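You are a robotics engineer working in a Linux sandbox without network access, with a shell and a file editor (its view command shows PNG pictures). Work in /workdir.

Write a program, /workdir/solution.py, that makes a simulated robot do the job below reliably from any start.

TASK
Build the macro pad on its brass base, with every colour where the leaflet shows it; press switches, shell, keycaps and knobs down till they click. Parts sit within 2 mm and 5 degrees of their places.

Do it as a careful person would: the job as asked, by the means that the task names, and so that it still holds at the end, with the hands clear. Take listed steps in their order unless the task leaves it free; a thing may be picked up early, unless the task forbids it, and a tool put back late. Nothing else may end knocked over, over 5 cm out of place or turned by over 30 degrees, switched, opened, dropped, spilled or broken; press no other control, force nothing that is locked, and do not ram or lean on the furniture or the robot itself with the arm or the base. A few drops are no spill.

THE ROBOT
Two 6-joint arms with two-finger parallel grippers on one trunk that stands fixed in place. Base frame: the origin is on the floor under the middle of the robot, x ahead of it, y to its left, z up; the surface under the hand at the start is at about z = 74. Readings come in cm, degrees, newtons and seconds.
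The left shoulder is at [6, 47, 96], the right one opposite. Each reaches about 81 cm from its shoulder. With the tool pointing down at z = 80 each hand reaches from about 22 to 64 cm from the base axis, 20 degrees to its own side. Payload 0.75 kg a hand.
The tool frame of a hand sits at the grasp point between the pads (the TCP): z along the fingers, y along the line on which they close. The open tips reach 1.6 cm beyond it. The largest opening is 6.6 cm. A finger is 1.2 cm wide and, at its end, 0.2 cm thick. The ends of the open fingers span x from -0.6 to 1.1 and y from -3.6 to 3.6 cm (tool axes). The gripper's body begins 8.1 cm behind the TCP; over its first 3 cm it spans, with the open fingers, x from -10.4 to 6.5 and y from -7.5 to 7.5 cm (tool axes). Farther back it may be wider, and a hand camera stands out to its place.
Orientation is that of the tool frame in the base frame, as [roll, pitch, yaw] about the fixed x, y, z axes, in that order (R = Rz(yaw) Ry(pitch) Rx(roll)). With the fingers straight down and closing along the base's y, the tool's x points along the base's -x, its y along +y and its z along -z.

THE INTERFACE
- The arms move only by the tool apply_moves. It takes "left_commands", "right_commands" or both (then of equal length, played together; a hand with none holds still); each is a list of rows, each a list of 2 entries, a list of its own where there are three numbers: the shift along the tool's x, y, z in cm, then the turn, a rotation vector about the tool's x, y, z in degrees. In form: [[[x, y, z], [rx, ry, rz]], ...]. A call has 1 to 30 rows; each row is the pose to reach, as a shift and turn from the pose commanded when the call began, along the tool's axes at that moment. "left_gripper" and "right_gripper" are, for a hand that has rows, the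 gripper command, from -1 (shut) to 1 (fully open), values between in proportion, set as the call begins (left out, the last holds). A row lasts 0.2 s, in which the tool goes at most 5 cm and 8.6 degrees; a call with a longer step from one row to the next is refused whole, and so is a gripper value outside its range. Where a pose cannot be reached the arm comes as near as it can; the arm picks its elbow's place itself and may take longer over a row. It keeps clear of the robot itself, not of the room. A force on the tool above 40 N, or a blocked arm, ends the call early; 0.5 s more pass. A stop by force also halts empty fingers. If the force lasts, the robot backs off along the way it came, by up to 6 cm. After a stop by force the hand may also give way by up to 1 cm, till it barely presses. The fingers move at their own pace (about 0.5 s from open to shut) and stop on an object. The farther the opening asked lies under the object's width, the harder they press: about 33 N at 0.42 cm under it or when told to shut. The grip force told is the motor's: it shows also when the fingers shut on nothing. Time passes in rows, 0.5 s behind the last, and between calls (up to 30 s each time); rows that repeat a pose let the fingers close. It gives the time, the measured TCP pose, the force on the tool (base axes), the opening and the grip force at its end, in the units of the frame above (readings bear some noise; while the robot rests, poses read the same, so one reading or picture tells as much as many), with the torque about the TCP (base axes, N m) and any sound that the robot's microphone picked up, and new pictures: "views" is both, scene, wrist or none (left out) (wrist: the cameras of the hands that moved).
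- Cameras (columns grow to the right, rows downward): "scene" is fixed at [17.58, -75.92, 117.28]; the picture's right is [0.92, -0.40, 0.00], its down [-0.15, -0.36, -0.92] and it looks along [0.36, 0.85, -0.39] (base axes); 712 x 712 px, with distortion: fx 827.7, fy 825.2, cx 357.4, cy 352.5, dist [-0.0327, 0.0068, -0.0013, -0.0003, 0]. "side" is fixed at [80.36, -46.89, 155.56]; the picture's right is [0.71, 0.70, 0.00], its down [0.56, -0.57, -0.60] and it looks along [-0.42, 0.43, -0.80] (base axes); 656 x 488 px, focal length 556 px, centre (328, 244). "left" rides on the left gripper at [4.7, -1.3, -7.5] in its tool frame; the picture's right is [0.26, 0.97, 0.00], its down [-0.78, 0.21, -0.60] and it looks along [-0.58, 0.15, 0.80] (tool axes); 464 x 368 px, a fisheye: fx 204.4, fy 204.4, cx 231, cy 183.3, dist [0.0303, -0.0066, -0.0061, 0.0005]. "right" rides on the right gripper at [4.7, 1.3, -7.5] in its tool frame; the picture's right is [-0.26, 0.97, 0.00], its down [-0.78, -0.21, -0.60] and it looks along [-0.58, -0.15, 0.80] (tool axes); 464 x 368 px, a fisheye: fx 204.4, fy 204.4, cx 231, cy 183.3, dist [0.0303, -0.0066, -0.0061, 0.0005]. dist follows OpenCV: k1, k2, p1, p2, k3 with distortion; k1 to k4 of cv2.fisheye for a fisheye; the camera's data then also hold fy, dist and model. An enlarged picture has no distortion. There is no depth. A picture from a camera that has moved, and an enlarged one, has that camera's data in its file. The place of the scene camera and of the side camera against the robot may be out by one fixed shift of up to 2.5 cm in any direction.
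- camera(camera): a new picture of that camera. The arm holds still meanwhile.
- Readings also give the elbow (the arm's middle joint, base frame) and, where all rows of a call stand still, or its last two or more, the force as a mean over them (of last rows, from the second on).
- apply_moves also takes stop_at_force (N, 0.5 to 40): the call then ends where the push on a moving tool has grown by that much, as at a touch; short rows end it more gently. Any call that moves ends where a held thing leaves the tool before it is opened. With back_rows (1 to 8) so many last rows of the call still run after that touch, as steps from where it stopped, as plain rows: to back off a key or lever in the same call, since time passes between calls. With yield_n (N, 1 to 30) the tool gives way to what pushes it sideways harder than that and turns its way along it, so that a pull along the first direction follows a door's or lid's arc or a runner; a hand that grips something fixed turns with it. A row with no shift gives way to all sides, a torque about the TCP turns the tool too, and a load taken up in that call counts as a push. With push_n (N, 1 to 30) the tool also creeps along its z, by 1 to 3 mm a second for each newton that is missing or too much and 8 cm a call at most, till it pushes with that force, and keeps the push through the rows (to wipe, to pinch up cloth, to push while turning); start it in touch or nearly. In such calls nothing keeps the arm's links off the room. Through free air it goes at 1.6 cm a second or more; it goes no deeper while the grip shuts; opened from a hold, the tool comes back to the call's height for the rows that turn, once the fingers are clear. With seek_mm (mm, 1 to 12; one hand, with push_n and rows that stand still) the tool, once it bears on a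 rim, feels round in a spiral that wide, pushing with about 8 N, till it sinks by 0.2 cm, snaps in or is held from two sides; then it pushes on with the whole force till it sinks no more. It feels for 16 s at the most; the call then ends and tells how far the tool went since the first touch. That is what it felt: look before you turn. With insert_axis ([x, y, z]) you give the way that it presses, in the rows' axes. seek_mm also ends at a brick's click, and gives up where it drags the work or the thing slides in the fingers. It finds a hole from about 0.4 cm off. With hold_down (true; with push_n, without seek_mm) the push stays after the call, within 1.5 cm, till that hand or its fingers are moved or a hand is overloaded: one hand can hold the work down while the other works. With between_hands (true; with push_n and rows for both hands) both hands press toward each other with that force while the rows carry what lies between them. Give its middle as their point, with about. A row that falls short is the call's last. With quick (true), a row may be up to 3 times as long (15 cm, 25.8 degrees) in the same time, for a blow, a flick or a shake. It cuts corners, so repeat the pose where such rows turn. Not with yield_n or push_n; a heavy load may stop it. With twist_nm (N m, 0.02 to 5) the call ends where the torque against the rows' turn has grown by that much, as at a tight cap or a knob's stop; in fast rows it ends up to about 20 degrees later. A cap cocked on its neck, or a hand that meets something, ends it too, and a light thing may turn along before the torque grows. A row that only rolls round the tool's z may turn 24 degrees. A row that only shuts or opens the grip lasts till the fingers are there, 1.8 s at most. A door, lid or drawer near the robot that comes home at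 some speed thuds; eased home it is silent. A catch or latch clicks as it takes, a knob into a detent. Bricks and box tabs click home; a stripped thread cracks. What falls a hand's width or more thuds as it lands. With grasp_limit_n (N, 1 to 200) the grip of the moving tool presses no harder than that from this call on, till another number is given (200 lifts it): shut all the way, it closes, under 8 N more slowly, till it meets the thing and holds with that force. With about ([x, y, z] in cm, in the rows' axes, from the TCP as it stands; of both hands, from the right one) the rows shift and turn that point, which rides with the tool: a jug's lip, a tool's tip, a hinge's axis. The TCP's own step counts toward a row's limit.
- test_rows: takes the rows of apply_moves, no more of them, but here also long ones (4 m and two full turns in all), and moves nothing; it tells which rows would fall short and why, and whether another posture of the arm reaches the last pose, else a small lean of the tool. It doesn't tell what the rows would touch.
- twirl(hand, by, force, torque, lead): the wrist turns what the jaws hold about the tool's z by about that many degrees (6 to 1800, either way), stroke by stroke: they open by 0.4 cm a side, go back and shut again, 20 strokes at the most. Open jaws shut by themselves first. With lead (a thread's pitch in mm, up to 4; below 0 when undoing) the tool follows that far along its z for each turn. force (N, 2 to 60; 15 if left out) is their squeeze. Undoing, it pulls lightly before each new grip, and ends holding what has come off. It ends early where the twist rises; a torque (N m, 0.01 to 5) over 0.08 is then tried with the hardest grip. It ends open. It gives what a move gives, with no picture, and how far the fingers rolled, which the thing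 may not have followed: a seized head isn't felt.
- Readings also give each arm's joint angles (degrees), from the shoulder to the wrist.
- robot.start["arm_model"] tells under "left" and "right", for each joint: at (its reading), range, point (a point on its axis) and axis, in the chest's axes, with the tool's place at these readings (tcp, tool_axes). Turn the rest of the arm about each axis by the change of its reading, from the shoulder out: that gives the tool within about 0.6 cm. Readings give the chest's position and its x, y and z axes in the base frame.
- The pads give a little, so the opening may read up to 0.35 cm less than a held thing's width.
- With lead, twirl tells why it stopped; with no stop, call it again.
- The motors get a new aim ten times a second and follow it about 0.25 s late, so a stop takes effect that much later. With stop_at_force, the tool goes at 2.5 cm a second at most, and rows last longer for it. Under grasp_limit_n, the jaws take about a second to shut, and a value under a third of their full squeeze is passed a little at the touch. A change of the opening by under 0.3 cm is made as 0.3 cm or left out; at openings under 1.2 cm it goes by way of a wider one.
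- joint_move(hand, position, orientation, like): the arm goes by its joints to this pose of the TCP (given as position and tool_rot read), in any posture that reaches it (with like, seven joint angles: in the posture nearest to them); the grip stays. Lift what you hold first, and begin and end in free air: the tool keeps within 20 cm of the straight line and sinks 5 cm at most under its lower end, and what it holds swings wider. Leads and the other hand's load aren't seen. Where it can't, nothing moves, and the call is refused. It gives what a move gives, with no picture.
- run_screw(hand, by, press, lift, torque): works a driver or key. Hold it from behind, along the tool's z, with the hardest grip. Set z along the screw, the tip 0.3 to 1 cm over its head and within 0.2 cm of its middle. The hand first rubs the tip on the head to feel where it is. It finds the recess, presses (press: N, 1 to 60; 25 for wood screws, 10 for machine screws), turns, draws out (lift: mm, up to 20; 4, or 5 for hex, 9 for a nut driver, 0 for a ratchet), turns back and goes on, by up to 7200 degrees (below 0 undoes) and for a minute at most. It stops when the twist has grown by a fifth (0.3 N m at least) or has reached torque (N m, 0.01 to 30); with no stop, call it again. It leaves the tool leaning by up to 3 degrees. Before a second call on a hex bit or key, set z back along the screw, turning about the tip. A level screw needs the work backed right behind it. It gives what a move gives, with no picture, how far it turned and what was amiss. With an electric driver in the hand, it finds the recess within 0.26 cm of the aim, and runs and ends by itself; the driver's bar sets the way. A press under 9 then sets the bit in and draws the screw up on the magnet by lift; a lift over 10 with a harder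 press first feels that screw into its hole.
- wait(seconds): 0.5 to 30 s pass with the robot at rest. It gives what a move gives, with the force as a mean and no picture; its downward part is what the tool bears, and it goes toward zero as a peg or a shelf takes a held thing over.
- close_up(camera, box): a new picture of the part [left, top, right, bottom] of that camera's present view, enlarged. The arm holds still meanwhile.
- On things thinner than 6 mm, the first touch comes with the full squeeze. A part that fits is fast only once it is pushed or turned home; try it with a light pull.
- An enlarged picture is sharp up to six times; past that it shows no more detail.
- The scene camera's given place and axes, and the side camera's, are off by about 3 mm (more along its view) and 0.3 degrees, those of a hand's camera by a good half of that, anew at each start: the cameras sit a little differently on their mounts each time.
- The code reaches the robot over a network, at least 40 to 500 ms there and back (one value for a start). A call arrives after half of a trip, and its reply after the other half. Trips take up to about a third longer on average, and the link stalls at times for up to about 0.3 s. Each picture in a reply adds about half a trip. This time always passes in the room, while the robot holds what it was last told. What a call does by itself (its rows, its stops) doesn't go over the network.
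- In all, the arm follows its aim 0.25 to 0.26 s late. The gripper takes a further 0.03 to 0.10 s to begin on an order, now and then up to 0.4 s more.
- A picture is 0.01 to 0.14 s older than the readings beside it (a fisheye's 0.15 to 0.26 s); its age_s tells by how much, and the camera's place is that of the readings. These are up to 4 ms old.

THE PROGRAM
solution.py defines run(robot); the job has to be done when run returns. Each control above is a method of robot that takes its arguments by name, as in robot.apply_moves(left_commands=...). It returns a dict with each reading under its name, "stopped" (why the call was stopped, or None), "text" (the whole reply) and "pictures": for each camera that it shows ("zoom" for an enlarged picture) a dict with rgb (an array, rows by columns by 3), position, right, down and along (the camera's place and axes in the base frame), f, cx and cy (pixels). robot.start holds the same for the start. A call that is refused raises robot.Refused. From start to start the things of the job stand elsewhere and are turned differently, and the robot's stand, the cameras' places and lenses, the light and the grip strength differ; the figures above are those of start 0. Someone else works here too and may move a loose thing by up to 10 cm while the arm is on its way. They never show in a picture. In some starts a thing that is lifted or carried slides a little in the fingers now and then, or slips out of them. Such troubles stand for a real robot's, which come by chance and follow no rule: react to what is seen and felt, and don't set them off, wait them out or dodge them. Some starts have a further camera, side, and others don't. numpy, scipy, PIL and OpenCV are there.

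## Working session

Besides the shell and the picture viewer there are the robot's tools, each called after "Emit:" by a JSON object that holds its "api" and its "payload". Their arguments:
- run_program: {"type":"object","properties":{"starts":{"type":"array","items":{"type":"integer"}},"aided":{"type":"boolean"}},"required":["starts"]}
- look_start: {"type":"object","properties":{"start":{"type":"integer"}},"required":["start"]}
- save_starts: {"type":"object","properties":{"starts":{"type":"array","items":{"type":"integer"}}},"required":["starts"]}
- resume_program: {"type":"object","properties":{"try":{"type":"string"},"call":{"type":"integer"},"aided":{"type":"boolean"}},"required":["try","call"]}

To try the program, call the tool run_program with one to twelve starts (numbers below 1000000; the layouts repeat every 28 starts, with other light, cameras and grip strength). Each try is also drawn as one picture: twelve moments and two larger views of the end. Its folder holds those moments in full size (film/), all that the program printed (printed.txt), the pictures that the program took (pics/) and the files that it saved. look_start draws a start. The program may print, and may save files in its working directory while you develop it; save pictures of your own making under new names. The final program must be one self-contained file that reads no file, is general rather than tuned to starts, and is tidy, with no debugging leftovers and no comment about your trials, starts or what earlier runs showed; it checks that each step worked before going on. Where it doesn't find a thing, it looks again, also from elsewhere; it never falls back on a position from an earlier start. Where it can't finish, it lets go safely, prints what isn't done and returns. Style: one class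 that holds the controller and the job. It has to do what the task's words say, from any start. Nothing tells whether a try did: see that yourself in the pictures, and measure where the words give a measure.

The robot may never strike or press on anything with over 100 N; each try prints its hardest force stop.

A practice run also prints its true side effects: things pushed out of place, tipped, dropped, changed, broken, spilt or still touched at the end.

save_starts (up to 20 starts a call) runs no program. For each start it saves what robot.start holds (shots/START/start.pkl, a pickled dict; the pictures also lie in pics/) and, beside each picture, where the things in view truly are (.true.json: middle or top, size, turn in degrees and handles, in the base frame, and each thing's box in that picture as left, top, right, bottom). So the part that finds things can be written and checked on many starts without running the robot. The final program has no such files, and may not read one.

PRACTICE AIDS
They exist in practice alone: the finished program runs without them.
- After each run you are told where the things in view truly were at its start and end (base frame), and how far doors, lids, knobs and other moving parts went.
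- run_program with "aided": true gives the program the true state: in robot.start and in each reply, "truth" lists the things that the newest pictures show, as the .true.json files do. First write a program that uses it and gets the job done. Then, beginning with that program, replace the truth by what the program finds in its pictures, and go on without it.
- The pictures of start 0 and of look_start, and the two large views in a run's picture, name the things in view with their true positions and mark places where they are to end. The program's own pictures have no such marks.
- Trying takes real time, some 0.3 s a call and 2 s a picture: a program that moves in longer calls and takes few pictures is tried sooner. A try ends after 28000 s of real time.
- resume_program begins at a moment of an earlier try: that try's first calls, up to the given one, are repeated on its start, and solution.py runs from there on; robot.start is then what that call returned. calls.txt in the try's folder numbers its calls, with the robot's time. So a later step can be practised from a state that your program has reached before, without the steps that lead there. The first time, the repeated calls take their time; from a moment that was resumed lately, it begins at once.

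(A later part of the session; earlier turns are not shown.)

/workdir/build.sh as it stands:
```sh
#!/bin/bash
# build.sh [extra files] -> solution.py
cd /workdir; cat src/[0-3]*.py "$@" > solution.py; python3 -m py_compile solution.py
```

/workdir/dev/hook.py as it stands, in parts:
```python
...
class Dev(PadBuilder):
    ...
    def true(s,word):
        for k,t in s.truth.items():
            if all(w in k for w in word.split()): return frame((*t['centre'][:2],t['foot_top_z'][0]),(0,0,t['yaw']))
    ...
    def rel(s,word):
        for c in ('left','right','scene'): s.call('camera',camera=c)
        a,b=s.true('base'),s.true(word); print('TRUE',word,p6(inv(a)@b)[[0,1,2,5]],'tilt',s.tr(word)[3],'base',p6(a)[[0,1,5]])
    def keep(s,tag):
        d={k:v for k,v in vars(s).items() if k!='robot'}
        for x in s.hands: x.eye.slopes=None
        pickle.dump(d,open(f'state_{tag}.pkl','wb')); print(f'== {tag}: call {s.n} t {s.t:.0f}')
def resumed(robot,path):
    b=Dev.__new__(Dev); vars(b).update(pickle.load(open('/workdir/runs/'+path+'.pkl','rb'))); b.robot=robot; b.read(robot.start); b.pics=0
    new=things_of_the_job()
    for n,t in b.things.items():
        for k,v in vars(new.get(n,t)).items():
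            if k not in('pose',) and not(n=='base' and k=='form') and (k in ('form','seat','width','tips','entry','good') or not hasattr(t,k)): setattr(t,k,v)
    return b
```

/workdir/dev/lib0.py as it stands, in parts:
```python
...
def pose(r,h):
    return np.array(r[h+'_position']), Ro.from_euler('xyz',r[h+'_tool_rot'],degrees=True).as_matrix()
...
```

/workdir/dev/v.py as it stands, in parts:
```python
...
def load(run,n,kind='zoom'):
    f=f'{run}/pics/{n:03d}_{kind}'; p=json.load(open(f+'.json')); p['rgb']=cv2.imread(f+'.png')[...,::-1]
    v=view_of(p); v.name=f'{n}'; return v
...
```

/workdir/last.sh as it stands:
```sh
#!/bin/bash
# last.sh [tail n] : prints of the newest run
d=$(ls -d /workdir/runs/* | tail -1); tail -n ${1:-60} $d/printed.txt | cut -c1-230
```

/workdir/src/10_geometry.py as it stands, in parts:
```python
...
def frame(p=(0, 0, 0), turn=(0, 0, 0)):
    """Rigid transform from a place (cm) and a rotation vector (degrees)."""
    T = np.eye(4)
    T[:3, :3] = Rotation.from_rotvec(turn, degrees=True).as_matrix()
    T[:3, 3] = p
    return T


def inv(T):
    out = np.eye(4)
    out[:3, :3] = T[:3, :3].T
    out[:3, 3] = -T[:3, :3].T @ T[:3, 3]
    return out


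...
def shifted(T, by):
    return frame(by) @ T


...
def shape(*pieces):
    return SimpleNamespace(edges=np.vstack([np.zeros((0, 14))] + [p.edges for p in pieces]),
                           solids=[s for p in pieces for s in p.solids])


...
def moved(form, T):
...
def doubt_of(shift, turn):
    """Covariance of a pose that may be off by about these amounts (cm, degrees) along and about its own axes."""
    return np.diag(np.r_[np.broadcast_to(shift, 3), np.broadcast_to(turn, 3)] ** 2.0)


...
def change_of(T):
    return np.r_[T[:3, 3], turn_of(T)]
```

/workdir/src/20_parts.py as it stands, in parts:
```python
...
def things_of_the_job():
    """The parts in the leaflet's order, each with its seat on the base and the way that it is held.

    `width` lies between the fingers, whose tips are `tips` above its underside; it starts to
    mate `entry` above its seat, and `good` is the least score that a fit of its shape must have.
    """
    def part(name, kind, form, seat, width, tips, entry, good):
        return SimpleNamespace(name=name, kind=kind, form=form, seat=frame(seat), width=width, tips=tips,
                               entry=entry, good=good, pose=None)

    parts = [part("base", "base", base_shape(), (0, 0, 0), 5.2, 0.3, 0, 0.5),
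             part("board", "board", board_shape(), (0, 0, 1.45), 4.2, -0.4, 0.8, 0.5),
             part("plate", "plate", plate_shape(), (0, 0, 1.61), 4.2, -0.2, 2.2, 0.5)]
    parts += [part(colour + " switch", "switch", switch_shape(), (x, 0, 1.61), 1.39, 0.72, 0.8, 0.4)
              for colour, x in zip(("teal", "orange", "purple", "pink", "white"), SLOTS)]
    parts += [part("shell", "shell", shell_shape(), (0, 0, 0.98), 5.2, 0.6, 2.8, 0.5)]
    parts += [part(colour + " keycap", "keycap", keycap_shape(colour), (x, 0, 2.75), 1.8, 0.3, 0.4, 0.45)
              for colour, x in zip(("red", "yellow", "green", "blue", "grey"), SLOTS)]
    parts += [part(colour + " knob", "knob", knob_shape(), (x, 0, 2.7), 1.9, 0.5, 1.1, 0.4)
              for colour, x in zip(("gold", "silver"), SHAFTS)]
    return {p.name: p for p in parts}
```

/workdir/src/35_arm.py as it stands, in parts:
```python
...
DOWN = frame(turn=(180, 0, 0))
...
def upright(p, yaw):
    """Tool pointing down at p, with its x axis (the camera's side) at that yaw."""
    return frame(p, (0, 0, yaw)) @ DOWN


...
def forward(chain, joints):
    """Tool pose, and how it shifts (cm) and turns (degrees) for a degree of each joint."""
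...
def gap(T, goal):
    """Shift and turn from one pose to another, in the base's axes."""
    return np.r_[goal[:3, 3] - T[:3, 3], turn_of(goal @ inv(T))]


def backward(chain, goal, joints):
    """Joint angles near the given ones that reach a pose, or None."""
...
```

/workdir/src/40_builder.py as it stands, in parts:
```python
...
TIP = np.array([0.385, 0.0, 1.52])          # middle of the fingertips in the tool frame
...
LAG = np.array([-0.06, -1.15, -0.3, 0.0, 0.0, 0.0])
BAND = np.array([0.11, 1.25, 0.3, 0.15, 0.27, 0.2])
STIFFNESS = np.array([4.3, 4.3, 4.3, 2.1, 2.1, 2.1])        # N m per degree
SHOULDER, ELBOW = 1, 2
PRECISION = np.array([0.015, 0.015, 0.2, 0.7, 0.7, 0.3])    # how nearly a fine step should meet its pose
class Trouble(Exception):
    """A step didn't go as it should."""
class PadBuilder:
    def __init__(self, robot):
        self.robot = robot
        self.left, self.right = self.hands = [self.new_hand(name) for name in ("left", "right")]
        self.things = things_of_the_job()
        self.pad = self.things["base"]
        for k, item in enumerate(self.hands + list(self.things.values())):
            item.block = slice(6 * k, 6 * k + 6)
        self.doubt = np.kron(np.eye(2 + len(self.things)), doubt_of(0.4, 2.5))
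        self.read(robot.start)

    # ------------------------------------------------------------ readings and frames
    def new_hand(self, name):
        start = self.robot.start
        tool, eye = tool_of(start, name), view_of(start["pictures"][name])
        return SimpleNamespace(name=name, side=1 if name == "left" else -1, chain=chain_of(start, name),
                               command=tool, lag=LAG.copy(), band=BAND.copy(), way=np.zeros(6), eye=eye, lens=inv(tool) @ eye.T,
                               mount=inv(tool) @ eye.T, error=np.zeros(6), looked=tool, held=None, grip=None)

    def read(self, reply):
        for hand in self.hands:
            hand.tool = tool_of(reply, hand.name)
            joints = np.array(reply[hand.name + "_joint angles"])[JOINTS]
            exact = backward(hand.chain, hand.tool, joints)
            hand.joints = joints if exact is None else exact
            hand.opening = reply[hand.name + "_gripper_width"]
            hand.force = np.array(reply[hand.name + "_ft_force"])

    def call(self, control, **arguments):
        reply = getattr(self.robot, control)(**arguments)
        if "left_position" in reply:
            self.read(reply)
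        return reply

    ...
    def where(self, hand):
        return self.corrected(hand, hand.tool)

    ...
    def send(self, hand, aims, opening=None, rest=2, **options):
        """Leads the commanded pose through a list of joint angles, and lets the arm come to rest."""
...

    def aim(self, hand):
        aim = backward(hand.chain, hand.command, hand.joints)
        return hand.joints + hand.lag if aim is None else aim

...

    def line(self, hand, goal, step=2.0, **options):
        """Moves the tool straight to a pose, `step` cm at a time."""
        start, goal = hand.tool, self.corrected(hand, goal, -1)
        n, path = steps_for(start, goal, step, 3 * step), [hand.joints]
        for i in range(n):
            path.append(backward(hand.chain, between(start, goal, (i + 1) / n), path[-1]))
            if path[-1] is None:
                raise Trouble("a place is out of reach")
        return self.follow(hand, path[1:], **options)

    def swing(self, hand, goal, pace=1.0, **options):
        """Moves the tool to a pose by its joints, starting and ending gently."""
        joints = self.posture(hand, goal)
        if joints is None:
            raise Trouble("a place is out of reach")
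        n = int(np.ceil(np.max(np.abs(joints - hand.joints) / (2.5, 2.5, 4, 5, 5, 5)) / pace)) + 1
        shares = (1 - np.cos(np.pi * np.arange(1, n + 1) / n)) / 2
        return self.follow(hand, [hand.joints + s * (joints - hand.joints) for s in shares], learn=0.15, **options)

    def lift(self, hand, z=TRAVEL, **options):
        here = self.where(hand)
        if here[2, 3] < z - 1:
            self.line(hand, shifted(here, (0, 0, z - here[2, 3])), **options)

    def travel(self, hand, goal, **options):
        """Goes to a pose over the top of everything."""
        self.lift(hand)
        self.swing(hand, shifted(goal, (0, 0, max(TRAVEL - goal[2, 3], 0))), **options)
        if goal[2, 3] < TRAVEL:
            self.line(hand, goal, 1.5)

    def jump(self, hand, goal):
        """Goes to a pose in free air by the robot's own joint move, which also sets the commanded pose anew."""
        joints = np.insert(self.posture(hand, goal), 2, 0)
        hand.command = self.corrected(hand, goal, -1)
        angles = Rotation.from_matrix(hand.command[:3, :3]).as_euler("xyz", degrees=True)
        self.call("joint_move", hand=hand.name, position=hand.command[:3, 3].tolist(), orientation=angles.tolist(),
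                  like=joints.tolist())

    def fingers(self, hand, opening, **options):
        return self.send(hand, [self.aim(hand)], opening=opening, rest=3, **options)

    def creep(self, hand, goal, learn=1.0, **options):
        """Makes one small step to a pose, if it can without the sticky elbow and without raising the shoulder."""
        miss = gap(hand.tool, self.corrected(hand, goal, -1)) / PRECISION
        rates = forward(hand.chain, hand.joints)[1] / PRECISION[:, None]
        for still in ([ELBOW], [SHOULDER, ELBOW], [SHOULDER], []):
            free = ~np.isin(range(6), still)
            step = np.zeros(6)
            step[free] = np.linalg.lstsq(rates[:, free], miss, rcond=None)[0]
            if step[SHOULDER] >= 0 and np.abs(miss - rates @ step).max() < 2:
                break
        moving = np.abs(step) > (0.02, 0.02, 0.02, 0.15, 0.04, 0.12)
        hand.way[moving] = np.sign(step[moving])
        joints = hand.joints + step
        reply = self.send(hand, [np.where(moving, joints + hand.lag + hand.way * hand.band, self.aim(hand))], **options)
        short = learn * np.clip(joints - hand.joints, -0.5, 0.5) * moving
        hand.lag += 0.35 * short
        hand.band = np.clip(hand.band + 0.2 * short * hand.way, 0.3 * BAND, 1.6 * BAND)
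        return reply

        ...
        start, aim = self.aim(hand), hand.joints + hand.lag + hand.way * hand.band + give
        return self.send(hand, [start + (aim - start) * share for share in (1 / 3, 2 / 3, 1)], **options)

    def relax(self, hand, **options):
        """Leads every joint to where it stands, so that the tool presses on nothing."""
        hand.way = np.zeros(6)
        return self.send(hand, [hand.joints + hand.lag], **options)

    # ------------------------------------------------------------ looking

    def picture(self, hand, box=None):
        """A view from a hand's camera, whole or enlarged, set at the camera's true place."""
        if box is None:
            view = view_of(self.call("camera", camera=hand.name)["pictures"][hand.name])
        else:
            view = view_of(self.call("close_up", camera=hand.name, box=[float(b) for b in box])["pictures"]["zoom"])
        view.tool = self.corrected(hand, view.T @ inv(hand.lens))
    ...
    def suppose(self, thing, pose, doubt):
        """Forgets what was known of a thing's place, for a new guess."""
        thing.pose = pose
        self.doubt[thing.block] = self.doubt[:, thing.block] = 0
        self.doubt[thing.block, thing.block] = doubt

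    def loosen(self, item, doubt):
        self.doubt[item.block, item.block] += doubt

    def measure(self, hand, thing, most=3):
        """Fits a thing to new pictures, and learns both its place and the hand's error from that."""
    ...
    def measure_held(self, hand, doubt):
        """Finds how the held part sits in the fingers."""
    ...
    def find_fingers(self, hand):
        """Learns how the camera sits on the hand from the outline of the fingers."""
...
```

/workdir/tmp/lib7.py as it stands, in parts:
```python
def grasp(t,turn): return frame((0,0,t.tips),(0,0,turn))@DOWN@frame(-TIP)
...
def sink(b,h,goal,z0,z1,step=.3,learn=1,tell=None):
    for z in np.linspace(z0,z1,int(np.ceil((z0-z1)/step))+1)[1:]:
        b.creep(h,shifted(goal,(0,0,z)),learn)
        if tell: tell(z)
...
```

View /workdir/tmp/a.png

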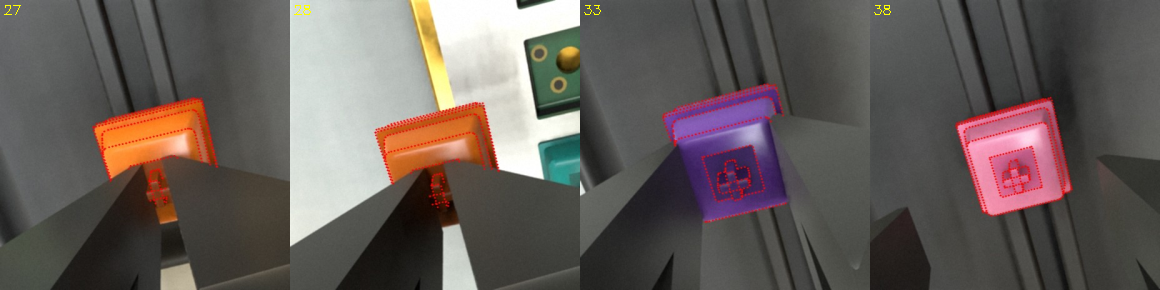

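```bash
cd /workdir && cat > tmp/e10.py <<'E'
def run(robot):
    b=resumed(robot,'023_start9/state_purple'); L,R=b.hands; base=b.pad
    b.lift(R,82); b.relax(R)
    for tag,rest,n in (('1row',0,12),('8rows',7,8),('wait',None,6)):
        Q=[];P=[]
        for k in range(n):
            if rest is None: b.call('wait',seconds=1.5)
            else: b.send(R,[b.aim(R)],rest=rest)
            Q.append(R.joints); P.append(R.tool[:3,3])
        print(tag,'sd step q',np.diff(Q,axis=0).std(0),'p',np.diff(P,axis=0).std(0),'sd p',np.std(P,0),'drift',P[-1]-P[0])
    t=b.things['pink switch']
    for tips,F in ((.35,10),(.35,20),(.7,8),(.7,15),(.3,33)):
        t.tips=tips; G=t.pose@grasp(t,0); b.travel(R,shifted(G,(0,0,2)),opening=2.6) if tips==.35 and F==10 else b.line(R,shifted(G,(0,0,2)),.7)
        b.loosen(t,doubt_of((.1,.1,0),(0,0,2))); b.measure(R,t); G=t.pose@grasp(t,0); sink(b,R,G,2,0,.4); e=gap(G,b.where(R))
        try: b.fingers(R,0,grasp_limit_n=F)
        except Trouble as x: print(x)
        b.fingers(R,0); print('GRIP',tips,F,R.opening,R.force,e[:3],gap(G,b.where(R))[:3]); G=b.where(R)
        R.held,R.grip=t,inv(G)@t.pose; b.line(R,shifted(G,(0,0,1.5)),.7); b.measure_held(R,doubt_of(.12,1.5)); o=R.opening
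        b.call('wait',seconds=8); b.measure_held(R,doubt_of(.12,1.5)); print('  open',o,R.opening)
        G=t.pose@inv(R.grip); sink(b,R,G,1.3,0,.4); b.fingers(R,2.6); R.held=None
    b.keep('x')
E
./build.sh src/40_builder.py dev/hook.py tmp/lib7.py tmp/e10.py
```

```text
(no output)
```

Emit:
{"api": "resume_program", "payload": {"try": "023_start9", "call": 251, "aided": true}}

```text
start 9: the program ran to its end; ended at 555 s after 120 calls; force stops 0; side effects: mp switch pink is still touched; picture: runs/024_start9/film.png
truly, at the start (base frame, cm): green pad board middle [55.0, 41.5, 76.4], turned -90.0 degrees; silver pad plate middle [63.1, 41.5, 75.4], turned -90.0 degrees; cream pad shell middle [45.2, 41.8, 76.1], turned -101.0 degrees; teal pad switch middle [56.5, -15.7, 75.8], turned -90.0 degrees; orange pad switch middle [56.5, -3.1, 75.8], turned -90.0 degrees; purple pad switch middle [56.5, -19.9, 75.8], turned -90.0 degrees; pink pad switch middle [56.5, -7.3, 75.8], turned -90.0 degrees; white pad switch middle [56.5, -11.5, 75.8], turned -90.0 degrees; red pad keycap middle [51.5, -7.1, 75.0], turned -90.0 degrees; yellow pad keycap middle [51.5, -20.3, 75.0], turned -90.0 degrees; green pad keycap middle [51.5, -11.5, 75.0], turned -90.0 degrees; blue pad keycap middle [51.5, -2.7, 75.0], turned -90.0 degrees; grey pad keycap middle [51.5, -15.9, 75.0], turned -90.0 degrees; gold pad knob middle [46.5, -15.0, 75.1], turned -90.0 degrees; silver pad knob middle [46.5, -8.0, 75.1], turned -90.0 degrees; black key parts tray middle [51.5, -11.5, 74.7], turned -90.0 degrees
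truly, at the end (base frame, cm): green pad board middle [28.3, -1.7, 76.7], turned -90.0 degrees; silver pad plate middle [28.3, -1.8, 76.0], turned -90.0 degrees; cream pad shell middle [45.2, 41.8, 76.1], turned -101.0 degrees; teal pad switch middle [28.3, 4.6, 76.3], turned -90.0 degrees; orange pad switch middle [28.3, 2.7, 76.3], turned -90.0 degrees; purple pad switch middle [28.3, 0.8, 76.3], turned -90.0 degrees; pink pad switch middle [49.3, -16.4, 76.0], turned -90.0 degrees; white pad switch middle [48.2, -20.5, 75.8], turned -90.0 degrees; red pad keycap middle [43.1, -16.2, 75.0], turned -90.0 degrees; yellow pad keycap middle [42.9, -29.4, 75.0], turned -90.0 degrees; green pad keycap middle [43.1, -20.5, 75.0], turned -90.0 degrees; blue pad keycap middle [43.2, -11.8, 75.0], turned -91.0 degrees; grey pad keycap middle [43.2, -24.9, 75.0], turned -90.0 degrees; gold pad knob middle [38.2, -24.0, 75.1], turned -90.0 degrees; silver pad knob middle [38.7, -13.2, 75.1], turned -87.0 degrees; black key parts tray middle [43.2, -20.5, 74.7], turned -90.0 degrees
0.01 0.01] drift [-0.02 -0.04 -0.01]
wait sd step q [0.   0.01 0.01 0.   0.01 0.  ] p [0. 0. 0.] sd p [0.   0.   0.01] drift [0.   0.01 0.03]
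  [283] v37 pink switch [ 48.64 -16.22  75.09  -0.21  -0.32 -91.23] d [ 0.04  0.08 -0.11 -0.21 -0.32 -0.23] 0.51 n453 0.3s
GRIP 0.35 10 1.49 [-1.5 -0.5  3.6] [-0.16  0.04 -0.18] [-0.17  0.07 -0.23]
  [292] v38 held pink switch [ 48.34 -16.11  76.54  -0.74  -0.71 -91.48] d [-0.17  0.06 -0.08 -0.55 -0.91 -0.24] 0.43 n431 0.9s
  [294] v39 held pink switch [ 48.49 -15.95  76.95  -0.48  -0.85 -91.23] d [-0.01 -0.    0.01 -0.03  0.27  0.14] 0.43 n426 1.1s
  open 1.49 1.49
  [301] v40 pink switch [ 48.67 -16.17  75.36  -0.26  -0.24 -90.85] d [ 0.05  0.05  0.16 -0.26 -0.24  0.37] 0.51 n468 0.2s
GRIP 0.35 20 1.46 [-0.4 -1.   6. ] [0.06 0.02 0.08] [0.02 0.01 0.03]
  [310] v41 held pink switch [ 48.62 -16.17  76.74  -0.65  -0.51 -90.85] d [ 0.03  0.01  0.12 -0.35 -0.9   0.02] 0.47 n431 1.1s
  [312] v42 held pink switch [ 48.78 -16.    77.14  -0.41  -0.92 -90.72] d [ 0.    0.   -0.01 -0.06 -0.01  0.02] 0.47 n430 1.1s
  open 1.46 1.46
  [319] v43 pink switch [ 48.68 -16.2   75.31  -0.2   -0.11 -91.17] d [ 0.02 -0.04  0.11 -0.19 -0.1  -0.32] 0.58 n463 0.2s
GRIP 0.7 8 1.4 [-2.3 -2.   2.3] [ 0.03  0.06 -0.02] [-0.01 -0.02 -0.19]
  [328] v44 held pink switch [ 48.53 -16.33  76.62  -0.76  -3.92 -91.78] d [-0.03 -0.02  0.04 -0.56 -4.1  -0.17] 0.46 n363 0.9s
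  [330] v45 held pink switch [ 48.77 -16.18  77.05  -0.64  -5.3  -92.11] d [ 0.01 -0.    0.01 -0.04 -0.98 -0.33] 0.46 n369 0.8s
  open 1.4 1.43
  [337] v46 pink switch [ 48.68 -16.28  75.24  -0.13  -0.09 -90.89] d [ 0.01 -0.08  0.04 -0.12 -0.07  0.28] 0.58 n464 0.1s
GRIP 0.7 15 1.27 [-1.8 -0.8  3.8] [ 0.06  0.   -0.  ] [-0.   -0.04 -0.1 ]
  [346] v47 held pink switch [ 48.59 -16.15  76.79  -0.31   2.01 -90.63] d [-0.04 -0.02  0.01 -0.2   2.22  0.05] 0.46 n374 1.0s
  [348] v48 held pink switch [ 48.71 -16.03  77.26  -0.22   2.1  -90.18] d [-0.01  0.    0.   -0.09  0.39  0.44] 0.44 n388 0.8s
  open 1.27 1.27
  [355] v49 pink switch [ 48.89 -16.29  75.26  -0.09  -0.02 -91.  ] d [ 0.2  -0.02  0.06 -0.07 -0.01 -0.12] 0.58 n466 0.2s
GRIP 0.3 33 1.43 [-0.7 -0.6  4.8] [0.07 0.03 0.05] [0.05 0.02 0.  ]
  [364] v50 held pink switch [ 48.87 -16.32  76.75  -0.34  -1.73 -90.55] d [ 0.07  0.    0.02 -0.13 -1.82  0.17] 0.48 n431 0.9s
  [366] v51 held pink switch [ 48.98 -16.21  77.13  -0.22  -1.97 -90.32] d [ 0.    0.   -0.01 -0.08  0.16  0.12] 0.48 n428 1.1s
  open 1.43 1.43
== x: call 371 t 555
```

```bash
cd /workdir && ./last.sh 100 | cut -c1-150 | head -16
```

```text
1row sd step q [0.01 0.02 0.04 0.03 0.04 0.02] p [0. 0. 0.] sd p [0.01 0.01 0.01] drift [-0.03  0.03  0.05]
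8rows sd step q [0.01 0.02 0.04 0.03 0.04 0.02] p [0.   0.01 0.01] sd p [0.01 0.01 0.01] drift [-0.02 -0.04 -0.01]
wait sd step q [0.   0.01 0.01 0.   0.01 0.  ] p [0. 0. 0.] sd p [0.   0.   0.01] drift [0.   0.01 0.03]
  [283] v37 pink switch [ 48.64 -16.22  75.09  -0.21  -0.32 -91.23] d [ 0.04  0.08 -0.11 -0.21 -0.32 -0.23] 0.51 n453 0.3s
GRIP 0.35 10 1.49 [-1.5 -0.5  3.6] [-0.16  0.04 -0.18] [-0.17  0.07 -0.23]
  [292] v38 held pink switch [ 48.34 -16.11  76.54  -0.74  -0.71 -91.48] d [-0.17  0.06 -0.08 -0.55 -0.91 -0.24] 0.43 n431 0.9s
  [294] v39 held pink switch [ 48.49 -15.95  76.95  -0.48  -0.85 -91.23] d [-0.01 -0.    0.01 -0.03  0.27  0.14] 0.43 n426 1.1s
  open 1.49 1.49
  [301] v40 pink switch [ 48.67 -16.17  75.36  -0.26  -0.24 -90.85] d [ 0.05  0.05  0.16 -0.26 -0.24  0.37] 0.51 n468 0.2s
GRIP 0.35 20 1.46 [-0.4 -1.   6. ] [0.06 0.02 0.08] [0.02 0.01 0.03]
  [310] v41 held pink switch [ 48.62 -16.17  76.74  -0.65  -0.51 -90.85] d [ 0.03  0.01  0.12 -0.35 -0.9   0.02] 0.47 n431 1.1s
  [312] v42 held pink switch [ 48.78 -16.    77.14  -0.41  -0.92 -90.72] d [ 0.    0.   -0.01 -0.06 -0.01  0.02] 0.47 n430 1.1s
  open 1.46 1.46
  [319] v43 pink switch [ 48.68 -16.2   75.31  -0.2   -0.11 -91.17] d [ 0.02 -0.04  0.11 -0.19 -0.1  -0.32] 0.58 n463 0.2s
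GRIP 0.7 8 1.4 [-2.3 -2.   2.3] [ 0.03  0.06 -0.02] [-0.01 -0.02 -0.19]
  [328] v44 held pink switch [ 48.53 -16.33  76.62  -0.76  -3.92 -91.78] d [-0.03 -0.02  0.04 -0.56 -4.1  -0.17] 0.46 n363 0.9s
```

```bash
cd /workdir && cat > tmp/e11.py <<'E'
def run(robot):
    b=resumed(robot,'023_start9/state_purple'); L,R=b.hands; base=b.pad
    def trial(tag,dz,rows,n=14,rest=2,**k):
        b.lift(R,85); b.line(R,upright((29,0,83),-90),.7); a=b.aim(R); J=forward(R.chain,R.joints)[1]
        d=np.zeros(6); d[[1,4]]=np.linalg.lstsq(J[2:,[1,4]],[-dz,0,0,0],rcond=None)[0]
        Q=[];P=[]
        for i in range(n):
            b.send(R,[a+d*(i+(r+1)/rows) for r in range(rows)],rest=rest,**k); Q.append(R.joints-a-d*(i+1)); P.append(J[:3]@Q[-1])
        Q=np.array(Q)[2:];P=np.array(P)[2:]
        print(tag,'sd q',Q.std(0),'p',P.std(0),'step p',np.diff(P,axis=0).std(0))
    trial('tiny',.004,1); trial('small',.04,1); trial('1row',.25,1); trial('1row rest0',.25,1,rest=0); trial('10rows',.25,10); trial('3rows',.25,3); trial('saf',.25,1,stop_at_force=30); trial('1row',.25,1)
E
./build.sh src/40_builder.py dev/hook.py tmp/lib7.py tmp/e11.py
```

```text
(no output)
```

Emit:
{"api": "resume_program", "payload": {"try": "023_start9", "call": 251}}

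```text
start 9: the program ran to its end; ended at 538 s after 128 calls; force stops 0; side effects: none; picture: runs/025_start9/film.png
truly, at the start (base frame, cm): green pad board middle [55.0, 41.5, 76.4], turned -90.0 degrees; silver pad plate middle [63.1, 41.5, 75.4], turned -90.0 degrees; cream pad shell middle [45.2, 41.8, 76.1], turned -101.0 degrees; teal pad switch middle [56.5, -15.7, 75.8], turned -90.0 degrees; orange pad switch middle [56.5, -3.1, 75.8], turned -90.0 degrees; purple pad switch middle [56.5, -19.9, 75.8], turned -90.0 degrees; pink pad switch middle [56.5, -7.3, 75.8], turned -90.0 degrees; white pad switch middle [56.5, -11.5, 75.8], turned -90.0 degrees; red pad keycap middle [51.5, -7.1, 75.0], turned -90.0 degrees; yellow pad keycap middle [51.5, -20.3, 75.0], turned -90.0 degrees; green pad keycap middle [51.5, -11.5, 75.0], turned -90.0 degrees; blue pad keycap middle [51.5, -2.7, 75.0], turned -90.0 degrees; grey pad keycap middle [51.5, -15.9, 75.0], turned -90.0 degrees; gold pad knob middle [46.5, -15.0, 75.1], turned -90.0 degrees; silver pad knob middle [46.5, -8.0, 75.1], turned -90.0 degrees; black key parts tray middle [51.5, -11.5, 74.7], turned -90.0 degrees
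truly, at the end (base frame, cm): green pad board middle [28.3, -1.7, 76.7], turned -90.0 degrees; silver pad plate middle [28.3, -1.8, 76.0], turned -90.0 degrees; cream pad shell middle [45.2, 41.8, 76.1], turned -101.0 degrees; teal pad switch middle [28.3, 4.6, 76.3], turned -90.0 degrees; orange pad switch middle [28.3, 2.7, 76.3], turned -90.0 degrees; purple pad switch middle [28.3, 0.8, 76.3], turned -90.0 degrees; pink pad switch middle [48.5, -16.4, 75.8], turned -91.0 degrees; white pad switch middle [48.5, -20.5, 75.8], turned -90.0 degrees; red pad keycap middle [43.3, -16.1, 75.0], turned -91.0 degrees; yellow pad keycap middle [43.0, -29.3, 75.0], turned -90.0 degrees; green pad keycap middle [43.3, -20.5, 75.0], turned -91.0 degrees; blue pad keycap middle [43.5, -11.7, 75.0], turned -91.0 degrees; grey pad keycap middle [43.4, -24.9, 75.0], turned -91.0 degrees; gold pad knob middle [38.4, -24.0, 75.1], turned -90.0 degrees; silver pad knob middle [39.0, -13.1, 75.1], turned -87.0 degrees; brass pad base middle [28.4, -1.7, 75.1], turned -90.0 degrees
tiny sd q [0.02 0.06 0.04 0.03 0.04 0.03] p [0.01 0.03 0.06] step p [0.01 0.01 0.01]
small sd q [0.03 0.04 0.09 0.02 0.08 0.05] p [0.03 0.01 0.02] step p [0.02 0.02 0.03]
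1row sd q [0.03 0.11 0.08 0.06 0.13 0.06] p [0.03 0.03 0.07] step p [0.02 0.04 0.08]
1row rest0 sd q [0.02 0.07 0.04 0.04 0.07 0.04] p [0.02 0.03 0.06] step p [0.02 0.03 0.05]
10rows sd q [0.02 0.08 0.08 0.04 0.12 0.12] p [0.02 0.03 0.04] step p [0.02 0.04 0.04]
3rows sd q [0.02 0.08 0.08 0.04 0.09 0.09] p [0.02 0.03 0.06] step p [0.02 0.05 0.07]
saf sd q [0.01 0.06 0.06 0.03 0.06 0.04] p [0.02 0.03 0.05] step p [0.01 0.02 0.06]
1row sd q [0.04 0.08 0.1  0.03 0.12 0.09] p [0.02 0.05 0.07] step p [0.02 0.03 0.09]
```

```bash
cd /workdir
python3 - <<'E'
s=open('src/40_builder.py').read()
s=s.replace("command=tool, lag=LAG.copy(), band=BAND.copy(), way=np.zeros(6), eye=eye,","command=tool, eye=eye,")
s=s.replace('''            hand.force = np.array(reply[hand.name + "_ft_force"])
''','''            hand.force = np.array(reply[hand.name + "_ft_force"])
        self.snaps += sum(line.startswith("heard") and ("snap" in line or "click" in line)
                          for line in reply["text"].splitlines())
''')
s=s.replace("        self.read(robot.start)\n","        self.snaps = 0\n        self.read(robot.start)\n")
a=s.index("    def aim(self"); e=s.index("    def line(self")
s=s[:a]+'''    def slack(self, hand):
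        """How far each joint's command leads it, from the middle of its friction band."""
        aim = backward(hand.chain, hand.command, hand.joints)
        return np.zeros(6) if aim is None else aim - hand.joints - LAG

    def follow(self, hand, path, **options):
        """Runs through joint angles, commanding each joint ahead by its friction."""
        way, aims = self.slack(hand) / BAND, []
        for last, joints in zip([hand.joints] + path, path):
            way = np.clip(way + (joints - last) / 0.05, -1, 1)
            aims.append(joints + LAG + way * BAND)
        return self.send(hand, aims, **options)

'''+s[e:]
s=s.replace("for s in shares], learn=0.15, **options)","for s in shares], **options)")
s=s.replace("[self.aim(hand)], opening=opening, rest=3,","[], opening=opening, rest=4,")
a=s.index("    def creep(self"); e=s.index("    # ------------------------------------------------------------ looking")
s=s[:a]+'''    def creep(self, hand, miss):
        """Makes one small step, never upward, and if it can without the sticky elbow."""
        miss = miss / PRECISION
        rates = forward(hand.chain, hand.joints)[1] / PRECISION[:, None]
        step = np.insert(np.linalg.lstsq(np.delete(rates, ELBOW, 1), miss, rcond=None)[0], ELBOW, 0)
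        if np.abs(miss - rates @ step).max() > 2:
            step = np.linalg.lstsq(rates, miss, rcond=None)[0]
        step[SHOULDER] = max(step[SHOULDER], 0)
        way, slack = np.sign(step) * (np.abs(step) > 0.04), self.slack(hand)
        slack = np.where(way * slack < HEAD_START * np.abs(way), way * HEAD_START, slack)
        self.send(hand, [hand.joints + LAG + slack + step], rest=1)

    def lower(self, hand, goal, height=0.0, within=0.05):
        """Lets the tool down till it stands at a height over a pose, or bears on something. Gives the height reached."""
        stalls = trims = 0
        for _ in range(25):
            miss = gap(self.where(hand), goal)
            above = -miss[2] - height
            trims += above < 0.08
            if stalls >= 2 or trims > 4 or (above < 0.08 and np.hypot(*miss[:2]) < within):
                break
            drop = np.clip(above, 0, max(0.25, above / 2.5))
            z = hand.tool[2, 3]
            self.creep(hand, np.r_[0.75 * miss[:2], -drop, 0.6 * miss[3:]])
            stalls = (stalls + 1) * (drop > 0.08 and z - hand.tool[2, 3] < 0.25 * drop)
        return self.where(hand)[2, 3] - goal[2, 3]

    def bear(self, hand, force):
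        """Pushes straight down from where the tool is: each joint is led ahead by its share of the load."""
        give = -np.degrees(forward(hand.chain, hand.joints)[1][2]) / 100 * force / STIFFNESS
        slack = self.slack(hand)
        lead = give + BAND * np.sign(give) * (np.abs(give) > 0.05)
        self.send(hand, [hand.joints + LAG + slack + (lead - slack) * share for share in (1 / 3, 2 / 3, 1)])

    def relax(self, hand, **options):
        """Leads every joint to where it stands, so that the tool presses on nothing."""
        self.send(hand, [hand.joints + LAG], **options)

'''+s[e:]
s=s.replace("STIFFNESS = np","HEAD_START = BAND * (0.3, 0.7, 0.3, 0.3, 0.3, 0.3)          # share of the band that a fine step crosses at once\nSTIFFNESS = np")
open('src/40_builder.py','w').write(s)
s=open('src/20_parts.py').read()
s=s.replace("(x, 0, 1.61), 1.39, 0.72, 0.8","(x, 0, 1.61), 1.56, 0.33, 0.8")
open('src/20_parts.py','w').write(s)
h=open('dev/hook.py').read()
h=h.replace("b.robot=robot; b.read(robot.start)","b.robot=robot; b.snaps=0; b.read(robot.start)")
h=h.replace("    def keep(s,tag):","""    def creep(s,hand,miss):
        super().creep(hand,miss)
        if getattr(s,'tell',None): s.tell()
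    def keep(s,tag):
        s.tell=None""")
open('dev/hook.py','w').write(h)
E
cat > tmp/lib7.py <<'E'
def grasp(t,turn): return frame((0,0,t.tips),(0,0,turn))@DOWN@frame(-TIP)
FLAT=doubt_of((.5,.5,.02),(.05,.05,2))
def pick(b,h,t,turn,F,spare=1.2):
    top=t.form.edges[:,2].max()
    G=t.pose@grasp(t,turn); b.travel(h,shifted(G,(0,0,top-t.tips+2.5)),opening=min(t.width+spare,6.6)); b.measure(h,t)
    G=t.pose@grasp(t,turn); b.lower(h,G,top-t.tips+.6,.2); b.measure(h,t)
    G=t.pose@grasp(t,turn); b.lower(h,G); e=gap(G,b.where(h))
    b.fingers(h,0,grasp_limit_n=F); print('grip',h.opening,h.force,e[:3],gap(G,b.where(h))[:3])
    if h.opening<t.width-.5: raise Trouble('missed')
    h.held,h.grip=t,inv(b.where(h))@t.pose; b.line(h,shifted(b.where(h),(0,0,3)),.7); b.measure_held(h,doubt_of(.12,1.5))
def state(b,h,t): return f"{change_of(inv(b.pad.pose@t.seat)@b.where(h)@h.grip)} {h.force} {h.opening}"
def put(b,h,t,off,end=0,err=(0,0,0),loud=9):
    goal=lambda: b.pad.pose@t.seat@frame(err)@inv(h.grip)
    b.travel(h,shifted(goal(),(0,0,t.entry+2.5))@frame(off)); b.measure_held(h,doubt_of(.08,1)); b.measure(h,b.pad)
    b.line(h,shifted(goal(),(0,0,t.entry+1.5)),.6); b.measure(h,b.pad)
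    b.tell=lambda: print('   ',state(b,h,t)) if b.where(h)[2,3]-goal()[2,3]<loud else 0
    b.lower(h,goal(),t.entry+.1,.04); b.lower(h,goal(),end,.2); b.tell=None
def press(b,h,t,forces=(8,14,20,26)):
    n=b.snaps
    for F in forces:
        b.bear(h,F); print('F',F,state(b,h,t))
        if b.snaps>n: break
def release(b,h,t,up=3):
    b.relax(h); b.fingers(h,t.width+.9); h.held=None; b.line(h,shifted(b.where(h),(0,0,up)),.7)
def tap(b,h,t,top,at=(0,0),turn=0):
    g=frame((*at,top),(0,0,turn))@DOWN@frame(-TIP); h.grip=inv(g); G=b.pad.pose@t.seat@g
    b.fingers(h,0,grasp_limit_n=200); z=b.lower(h,G,.45); z=b.lower(h,G,0,.2); print('touch',state(b,h,t)); press(b,h,t); b.relax(h); b.line(h,shifted(b.where(h),(0,0,3)),.7)
def done(b,t): b.rel(t.name); b.pad.form=shape(b.pad.form,moved(t.form,t.seat)); b.keep(t.name.replace(' ','_'))
def setup(b):
    L,R=b.hands
    b.jump(L,upright((32,30,90),90)); b.jump(R,upright((30,-25,90),-90))
    for h in b.hands:
        b.fingers(h,3.); f=b.find_fingers(h); b.fingers(h,6.6)
    for n,t in b.things.items(): b.suppose(t,b.true(n),FLAT)
E
cat > tmp/e12.py <<'E'
def run(robot):
    b=resumed(robot,'023_start9/state_purple'); L,R=b.hands; base=b.pad
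    try:
        for n in ('pink','white'):
            t=b.things[n+' switch']; pick(b,R,t,0,15); put(b,R,t,(0,-2,0),.2,loud=9 if n=='pink' else 1.2); release(b,R,t,2.5); tap(b,R,t,1.52); done(b,t)
        b.travel(R,upright((30,-25,88),-90))
        t=b.things['shell']; b.suppose(t,t.pose,doubt_of(.3,2)); pick(b,L,t,180,200,1.4); b.keep('shell_held'); put(b,L,t,(0,-4,0),0); press(b,L,t); release(b,L,t); done(b,t); b.measure(L,base)
    finally: b.keep('end')
E
./build.sh src/40_builder.py dev/hook.py tmp/lib7.py tmp/e12.py
```

```text
(no output)
```

Emit:
{"api": "resume_program", "payload": {"try": "023_start9", "call": 251, "aided": true}}

```text
start 9: the program ran to its end; ended at 541 s after 161 calls; force stops 0; side effects: none; picture: runs/026_start9/film.png
truly, at the start (base frame, cm): green pad board middle [55.0, 41.5, 76.4], turned -90.0 degrees; silver pad plate middle [63.1, 41.5, 75.4], turned -90.0 degrees; cream pad shell middle [45.2, 41.8, 76.1], turned -101.0 degrees; teal pad switch middle [56.5, -15.7, 75.8], turned -90.0 degrees; orange pad switch middle [56.5, -3.1, 75.8], turned -90.0 degrees; purple pad switch middle [56.5, -19.9, 75.8], turned -90.0 degrees; pink pad switch middle [56.5, -7.3, 75.8], turned -90.0 degrees; white pad switch middle [56.5, -11.5, 75.8], turned -90.0 degrees; red pad keycap middle [51.5, -7.1, 75.0], turned -90.0 degrees; yellow pad keycap middle [51.5, -20.3, 75.0], turned -90.0 degrees; green pad keycap middle [51.5, -11.5, 75.0], turned -90.0 degrees; blue pad keycap middle [51.5, -2.7, 75.0], turned -90.0 degrees; grey pad keycap middle [51.5, -15.9, 75.0], turned -90.0 degrees; gold pad knob middle [46.5, -15.0, 75.1], turned -90.0 degrees; silver pad knob middle [46.5, -8.0, 75.1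], turned -90.0 degrees; black key parts tray middle [51.5, -11.5, 74.7], turned -90.0 degrees
truly, at the end (base frame, cm): green pad board middle [28.4, -1.8, 76.7], turned -90.0 degrees; silver pad plate middle [28.4, -1.8, 76.0], turned -90.0 degrees; cream pad shell middle [28.4, -1.8, 75.9], turned -90.0 degrees; teal pad switch middle [28.3, 4.6, 76.3], turned -90.0 degrees; orange pad switch middle [28.4, 2.7, 76.3], turned -90.0 degrees; purple pad switch middle [28.4, 0.8, 76.3], turned -90.0 degrees; pink pad switch middle [28.4, -1.1, 76.3], turned -90.0 degrees; white pad switch middle [28.4, -3.0, 76.3], turned -90.0 degrees; red pad keycap middle [43.0, -16.2, 75.0], turned -90.0 degrees; yellow pad keycap middle [42.8, -29.4, 75.0], turned -90.0 degrees; green pad keycap middle [43.0, -20.6, 75.0], turned -90.0 degrees; blue pad keycap middle [43.1, -11.8, 75.0], turned -91.0 degrees; grey pad keycap middle [43.1, -25.0, 75.0], turned -90.0 degrees; gold pad knob middle [38.1, -24.0, 75.1], turned -90.0 degrees; silver pad knob middle [38.6, -13.2, 75.1], turned -87.0 degrees; brass pad base middle [28.4, -1.8, 75.1], turned -90.0 degrees
4 -0.25 -0.07] [-0.3 -0.6  1.3] 1.46
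    [ 0.01  0.03  0.87 -0.04 -0.14 -0.17] [0.3 1.8 1.4] 1.46
    [ 0.09 -0.04  0.61 -0.14 -0.35  0.12] [-0.4 -1.6  0.7] 1.46
    [ 0.12 -0.04  0.5  -0.14 -0.35  0.12] [-2.8 -4.8  4.3] 1.46
    [ 0.08 -0.03  0.5  -0.14 -0.35  0.12] [-2.7 -5.8  7.9] 1.46
    [-0.12  0.03  0.09  0.06  0.05  0.14] [-0.6 -4.  11. ] 1.46
touch [ 0.13 -0.1   0.05 -0.57 -1.04 -0.01] [-1.5 -3.   0.7] 0.0
   SOUND 355 heard: snap
F 8 [ 0.2  -0.13 -0.08 -0.47 -1.04  0.09] [ 0.9  1.4 14.7] 0.0
TRUE white switch [ 1.3 -0.1  1.4  0. ] tilt 0 base [ 28.4  -1.7 -90. ]
== white_switch: call 360 t 478
  [366] v49 shell [  45.22   41.58   75.16    0.37    1.14 -100.5 ] d [ 0.02 -0.22 -0.04  0.38  1.14  0.51] 0.89 n776 0.4s
  [372] v50 shell [  45.2    41.66   75.18    0.43    1.53 -100.45] d [-0.01  0.02  0.02  0.06  0.43  0.08] 0.87 n739 0.1s
grip 5.12 [-0.5 -0.2  2.3] [-0.05  0.01 -0.18] [ 0.08  0.01 -0.2 ]
  [383] v51 held shell [  45.32   41.71   78.25    0.54    1.75 -100.35] d [ 0.08  0.01 -0.03  0.09  0.37  0.05] 0.78 n737 0.2s
== shell_held: call 383 t 505
  [388] v52 held shell [ 24.47  -1.39  79.8    0.82   0.28 -90.38] d [-0.    0.01 -0.   -0.01  0.11 -0.01] 0.80 n736 0.2s
  [390] v53 base [ 28.48  -1.48  74.11   0.5   -0.17 -89.97] d [-0.03 -0.    0.03  0.49 -0.2   0.38] 0.83 n164 0.4s
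  [391] v54 base [ 28.51  -1.48  74.08   0.02   0.02 -90.33] d [0. 0. 0. 0. 0. 0.] 0.00 n0 0.0s
    [-0.16  0.02  3.29 -0.06  0.51  0.01] [-1.8  4.   0. ] 5.12
    [ 0.08  0.03  3.09 -0.16 -0.1  -0.01] [-0.6  1.7  0.7] 5.12
    [-0.01  0.01  2.68 -0.36  0.3   0.01] [-1.9  4.3  0.1] 5.12
    [-0.09  0.    1.53 -0.46  0.71  0.02] [-2.3  2.4  0.2] 5.12
    [-0.08 -0.01  0.82 -0.46  0.81  0.03] [-0.5 -0.4  0.8] 5.12
    [-0.06  0.15  0.38 -0.06  0.81  0.02] [-0.1  0.5  0.8] 5.12
    [-0.06  0.11  0.23 -0.27  0.7   0.22] [-1.1  4.8  3.5] 5.12
    [-0.06  0.08  0.16 -0.27  0.8   0.23] [-1.3  5.3  5.3] 5.12
    [-0.03  0.09  0.11 -0.37  0.8   0.23] [-2.4 10.2  7.1] 5.12
    [-0.04  0.09  0.1  -0.36  0.8   0.13] [-1.4  7.5  9.2] 5.12
    [-0.03  0.09  0.1  -0.26  0.8   0.13] [-2.1  9.6  9.6] 5.12
F 8 [-0.07  0.11  0.08 -0.26  0.9   0.13] [ 2.1 -1.  18.9] 5.12
   SOUND 404 heard: snap
F 14 [-0.14  0.11  0.01 -0.26  0.91  0.13] [ 0.4  0.2 21.8] 5.12
TRUE shell [0.  0.  1.2 0. ] tilt 0 base [ 28.4  -1.8 -90. ]
== shell: call 410 t 539
  [412] v55 base [ 28.59  -1.48  74.08  -0.34  -0.5  -90.43] d [ 0.08  0.   -0.   -0.35 -0.52 -0.1 ] 0.65 n1564 0.6s
== end: call 412 t 539
```

```bash
cd /workdir && ./last.sh 200 | grep -v '^  \[' | cut -c1-130 | head -40
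```

```text
grip 1.49 [-2.5 -2.1  1.6] [-0.24 -0.14 -0.28] [-0.21 -0.21 -0.28]
    [ 0.25 -0.04  1.05 -0.34 -0.84 -0.05] [ 0.2 -0.3  0.9] 1.49
    [ 0.19 -0.03  0.86 -0.34 -0.84 -0.05] [ 0.  -0.6  0.8] 1.49
    [ 0.07 -0.01  0.66 -0.02 -0.25 -0.04] [-0.1 -1.1  1. ] 1.49
    [ 0.07 -0.07  0.61 -0.03 -0.35  0.06] [-1.9 -3.9  0.9] 1.49
    [-0.14 -0.01  0.56  0.18  0.14  0.17] [-0.3 -0.6  0.7] 1.49
    [-0.01 -0.01  0.52 -0.12  0.06 -0.13] [-0.6 -1.8  1.2] 1.49
    [ 0.06  0.01  0.35 -0.22 -0.14 -0.13] [-1.3 -2.1  3.5] 1.49
    [ 0.    0.03  0.36 -0.12  0.06 -0.23] [-2.8 -3.7  7.2] 1.49
    [-0.01  0.05  0.35 -0.02  0.06 -0.23] [-3.1 -3.5 12.5] 1.49
touch [ 0.08 -0.07 -0.03 -0.77 -1.48  0.12] [-0.8 -3.7  2.5] 0.0
   SOUND 300 heard: snap
F 8 [ 0.09 -0.09 -0.11 -0.77 -1.48  0.12] [ 0.9  2.  15.1] 0.0
TRUE pink switch [-0.6  0.   1.4  0. ] tilt 0 base [ 28.4  -1.7 -90. ]
== pink_switch: call 305 t 410
grip 1.46 [0.8 0.2 9.5] [-0.06  0.03 -0.06] [ 0.05  0.03 -0.09]
    [ 0.04 -0.01  1.04 -0.14 -0.25 -0.07] [-0.3 -0.6  1.3] 1.46
    [ 0.01  0.03  0.87 -0.04 -0.14 -0.17] [0.3 1.8 1.4] 1.46
    [ 0.09 -0.04  0.61 -0.14 -0.35  0.12] [-0.4 -1.6  0.7] 1.46
    [ 0.12 -0.04  0.5  -0.14 -0.35  0.12] [-2.8 -4.8  4.3] 1.46
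    [ 0.08 -0.03  0.5  -0.14 -0.35  0.12] [-2.7 -5.8  7.9] 1.46
    [-0.12  0.03  0.09  0.06  0.05  0.14] [-0.6 -4.  11. ] 1.46
touch [ 0.13 -0.1   0.05 -0.57 -1.04 -0.01] [-1.5 -3.   0.7] 0.0
   SOUND 355 heard: snap
F 8 [ 0.2  -0.13 -0.08 -0.47 -1.04  0.09] [ 0.9  1.4 14.7] 0.0
TRUE white switch [ 1.3 -0.1  1.4  0. ] tilt 0 base [ 28.4  -1.7 -90. ]
== white_switch: call 360 t 478
grip 5.12 [-0.5 -0.2  2.3] [-0.05  0.01 -0.18] [ 0.08  0.01 -0.2 ]
== shell_held: call 383 t 505
    [-0.16  0.02  3.29 -0.06  0.51  0.01] [-1.8  4.   0. ] 5.12
    [ 0.08  0.03  3.09 -0.16 -0.1  -0.01] [-0.6  1.7  0.7] 5.12
    [-0.01  0.01  2.68 -0.36  0.3   0.01] [-1.9  4.3  0.1] 5.12
    [-0.09  0.    1.53 -0.46  0.71  0.02] [-2.3  2.4  0.2] 5.12
    [-0.08 -0.01  0.82 -0.46  0.81  0.03] [-0.5 -0.4  0.8] 5.12
    [-0.06  0.15  0.38 -0.06  0.81  0.02] [-0.1  0.5  0.8] 5.12
    [-0.06  0.11  0.23 -0.27  0.7   0.22] [-1.1  4.8  3.5] 5.12
    [-0.06  0.08  0.16 -0.27  0.8   0.23] [-1.3  5.3  5.3] 5.12
    [-0.03  0.09  0.11 -0.37  0.8   0.23] [-2.4 10.2  7.1] 5.12
    [-0.04  0.09  0.1  -0.36  0.8   0.13] [-1.4  7.5  9.2] 5.12
    [-0.03  0.09  0.1  -0.26  0.8   0.13] [-2.1  9.6  9.6] 5.12
```

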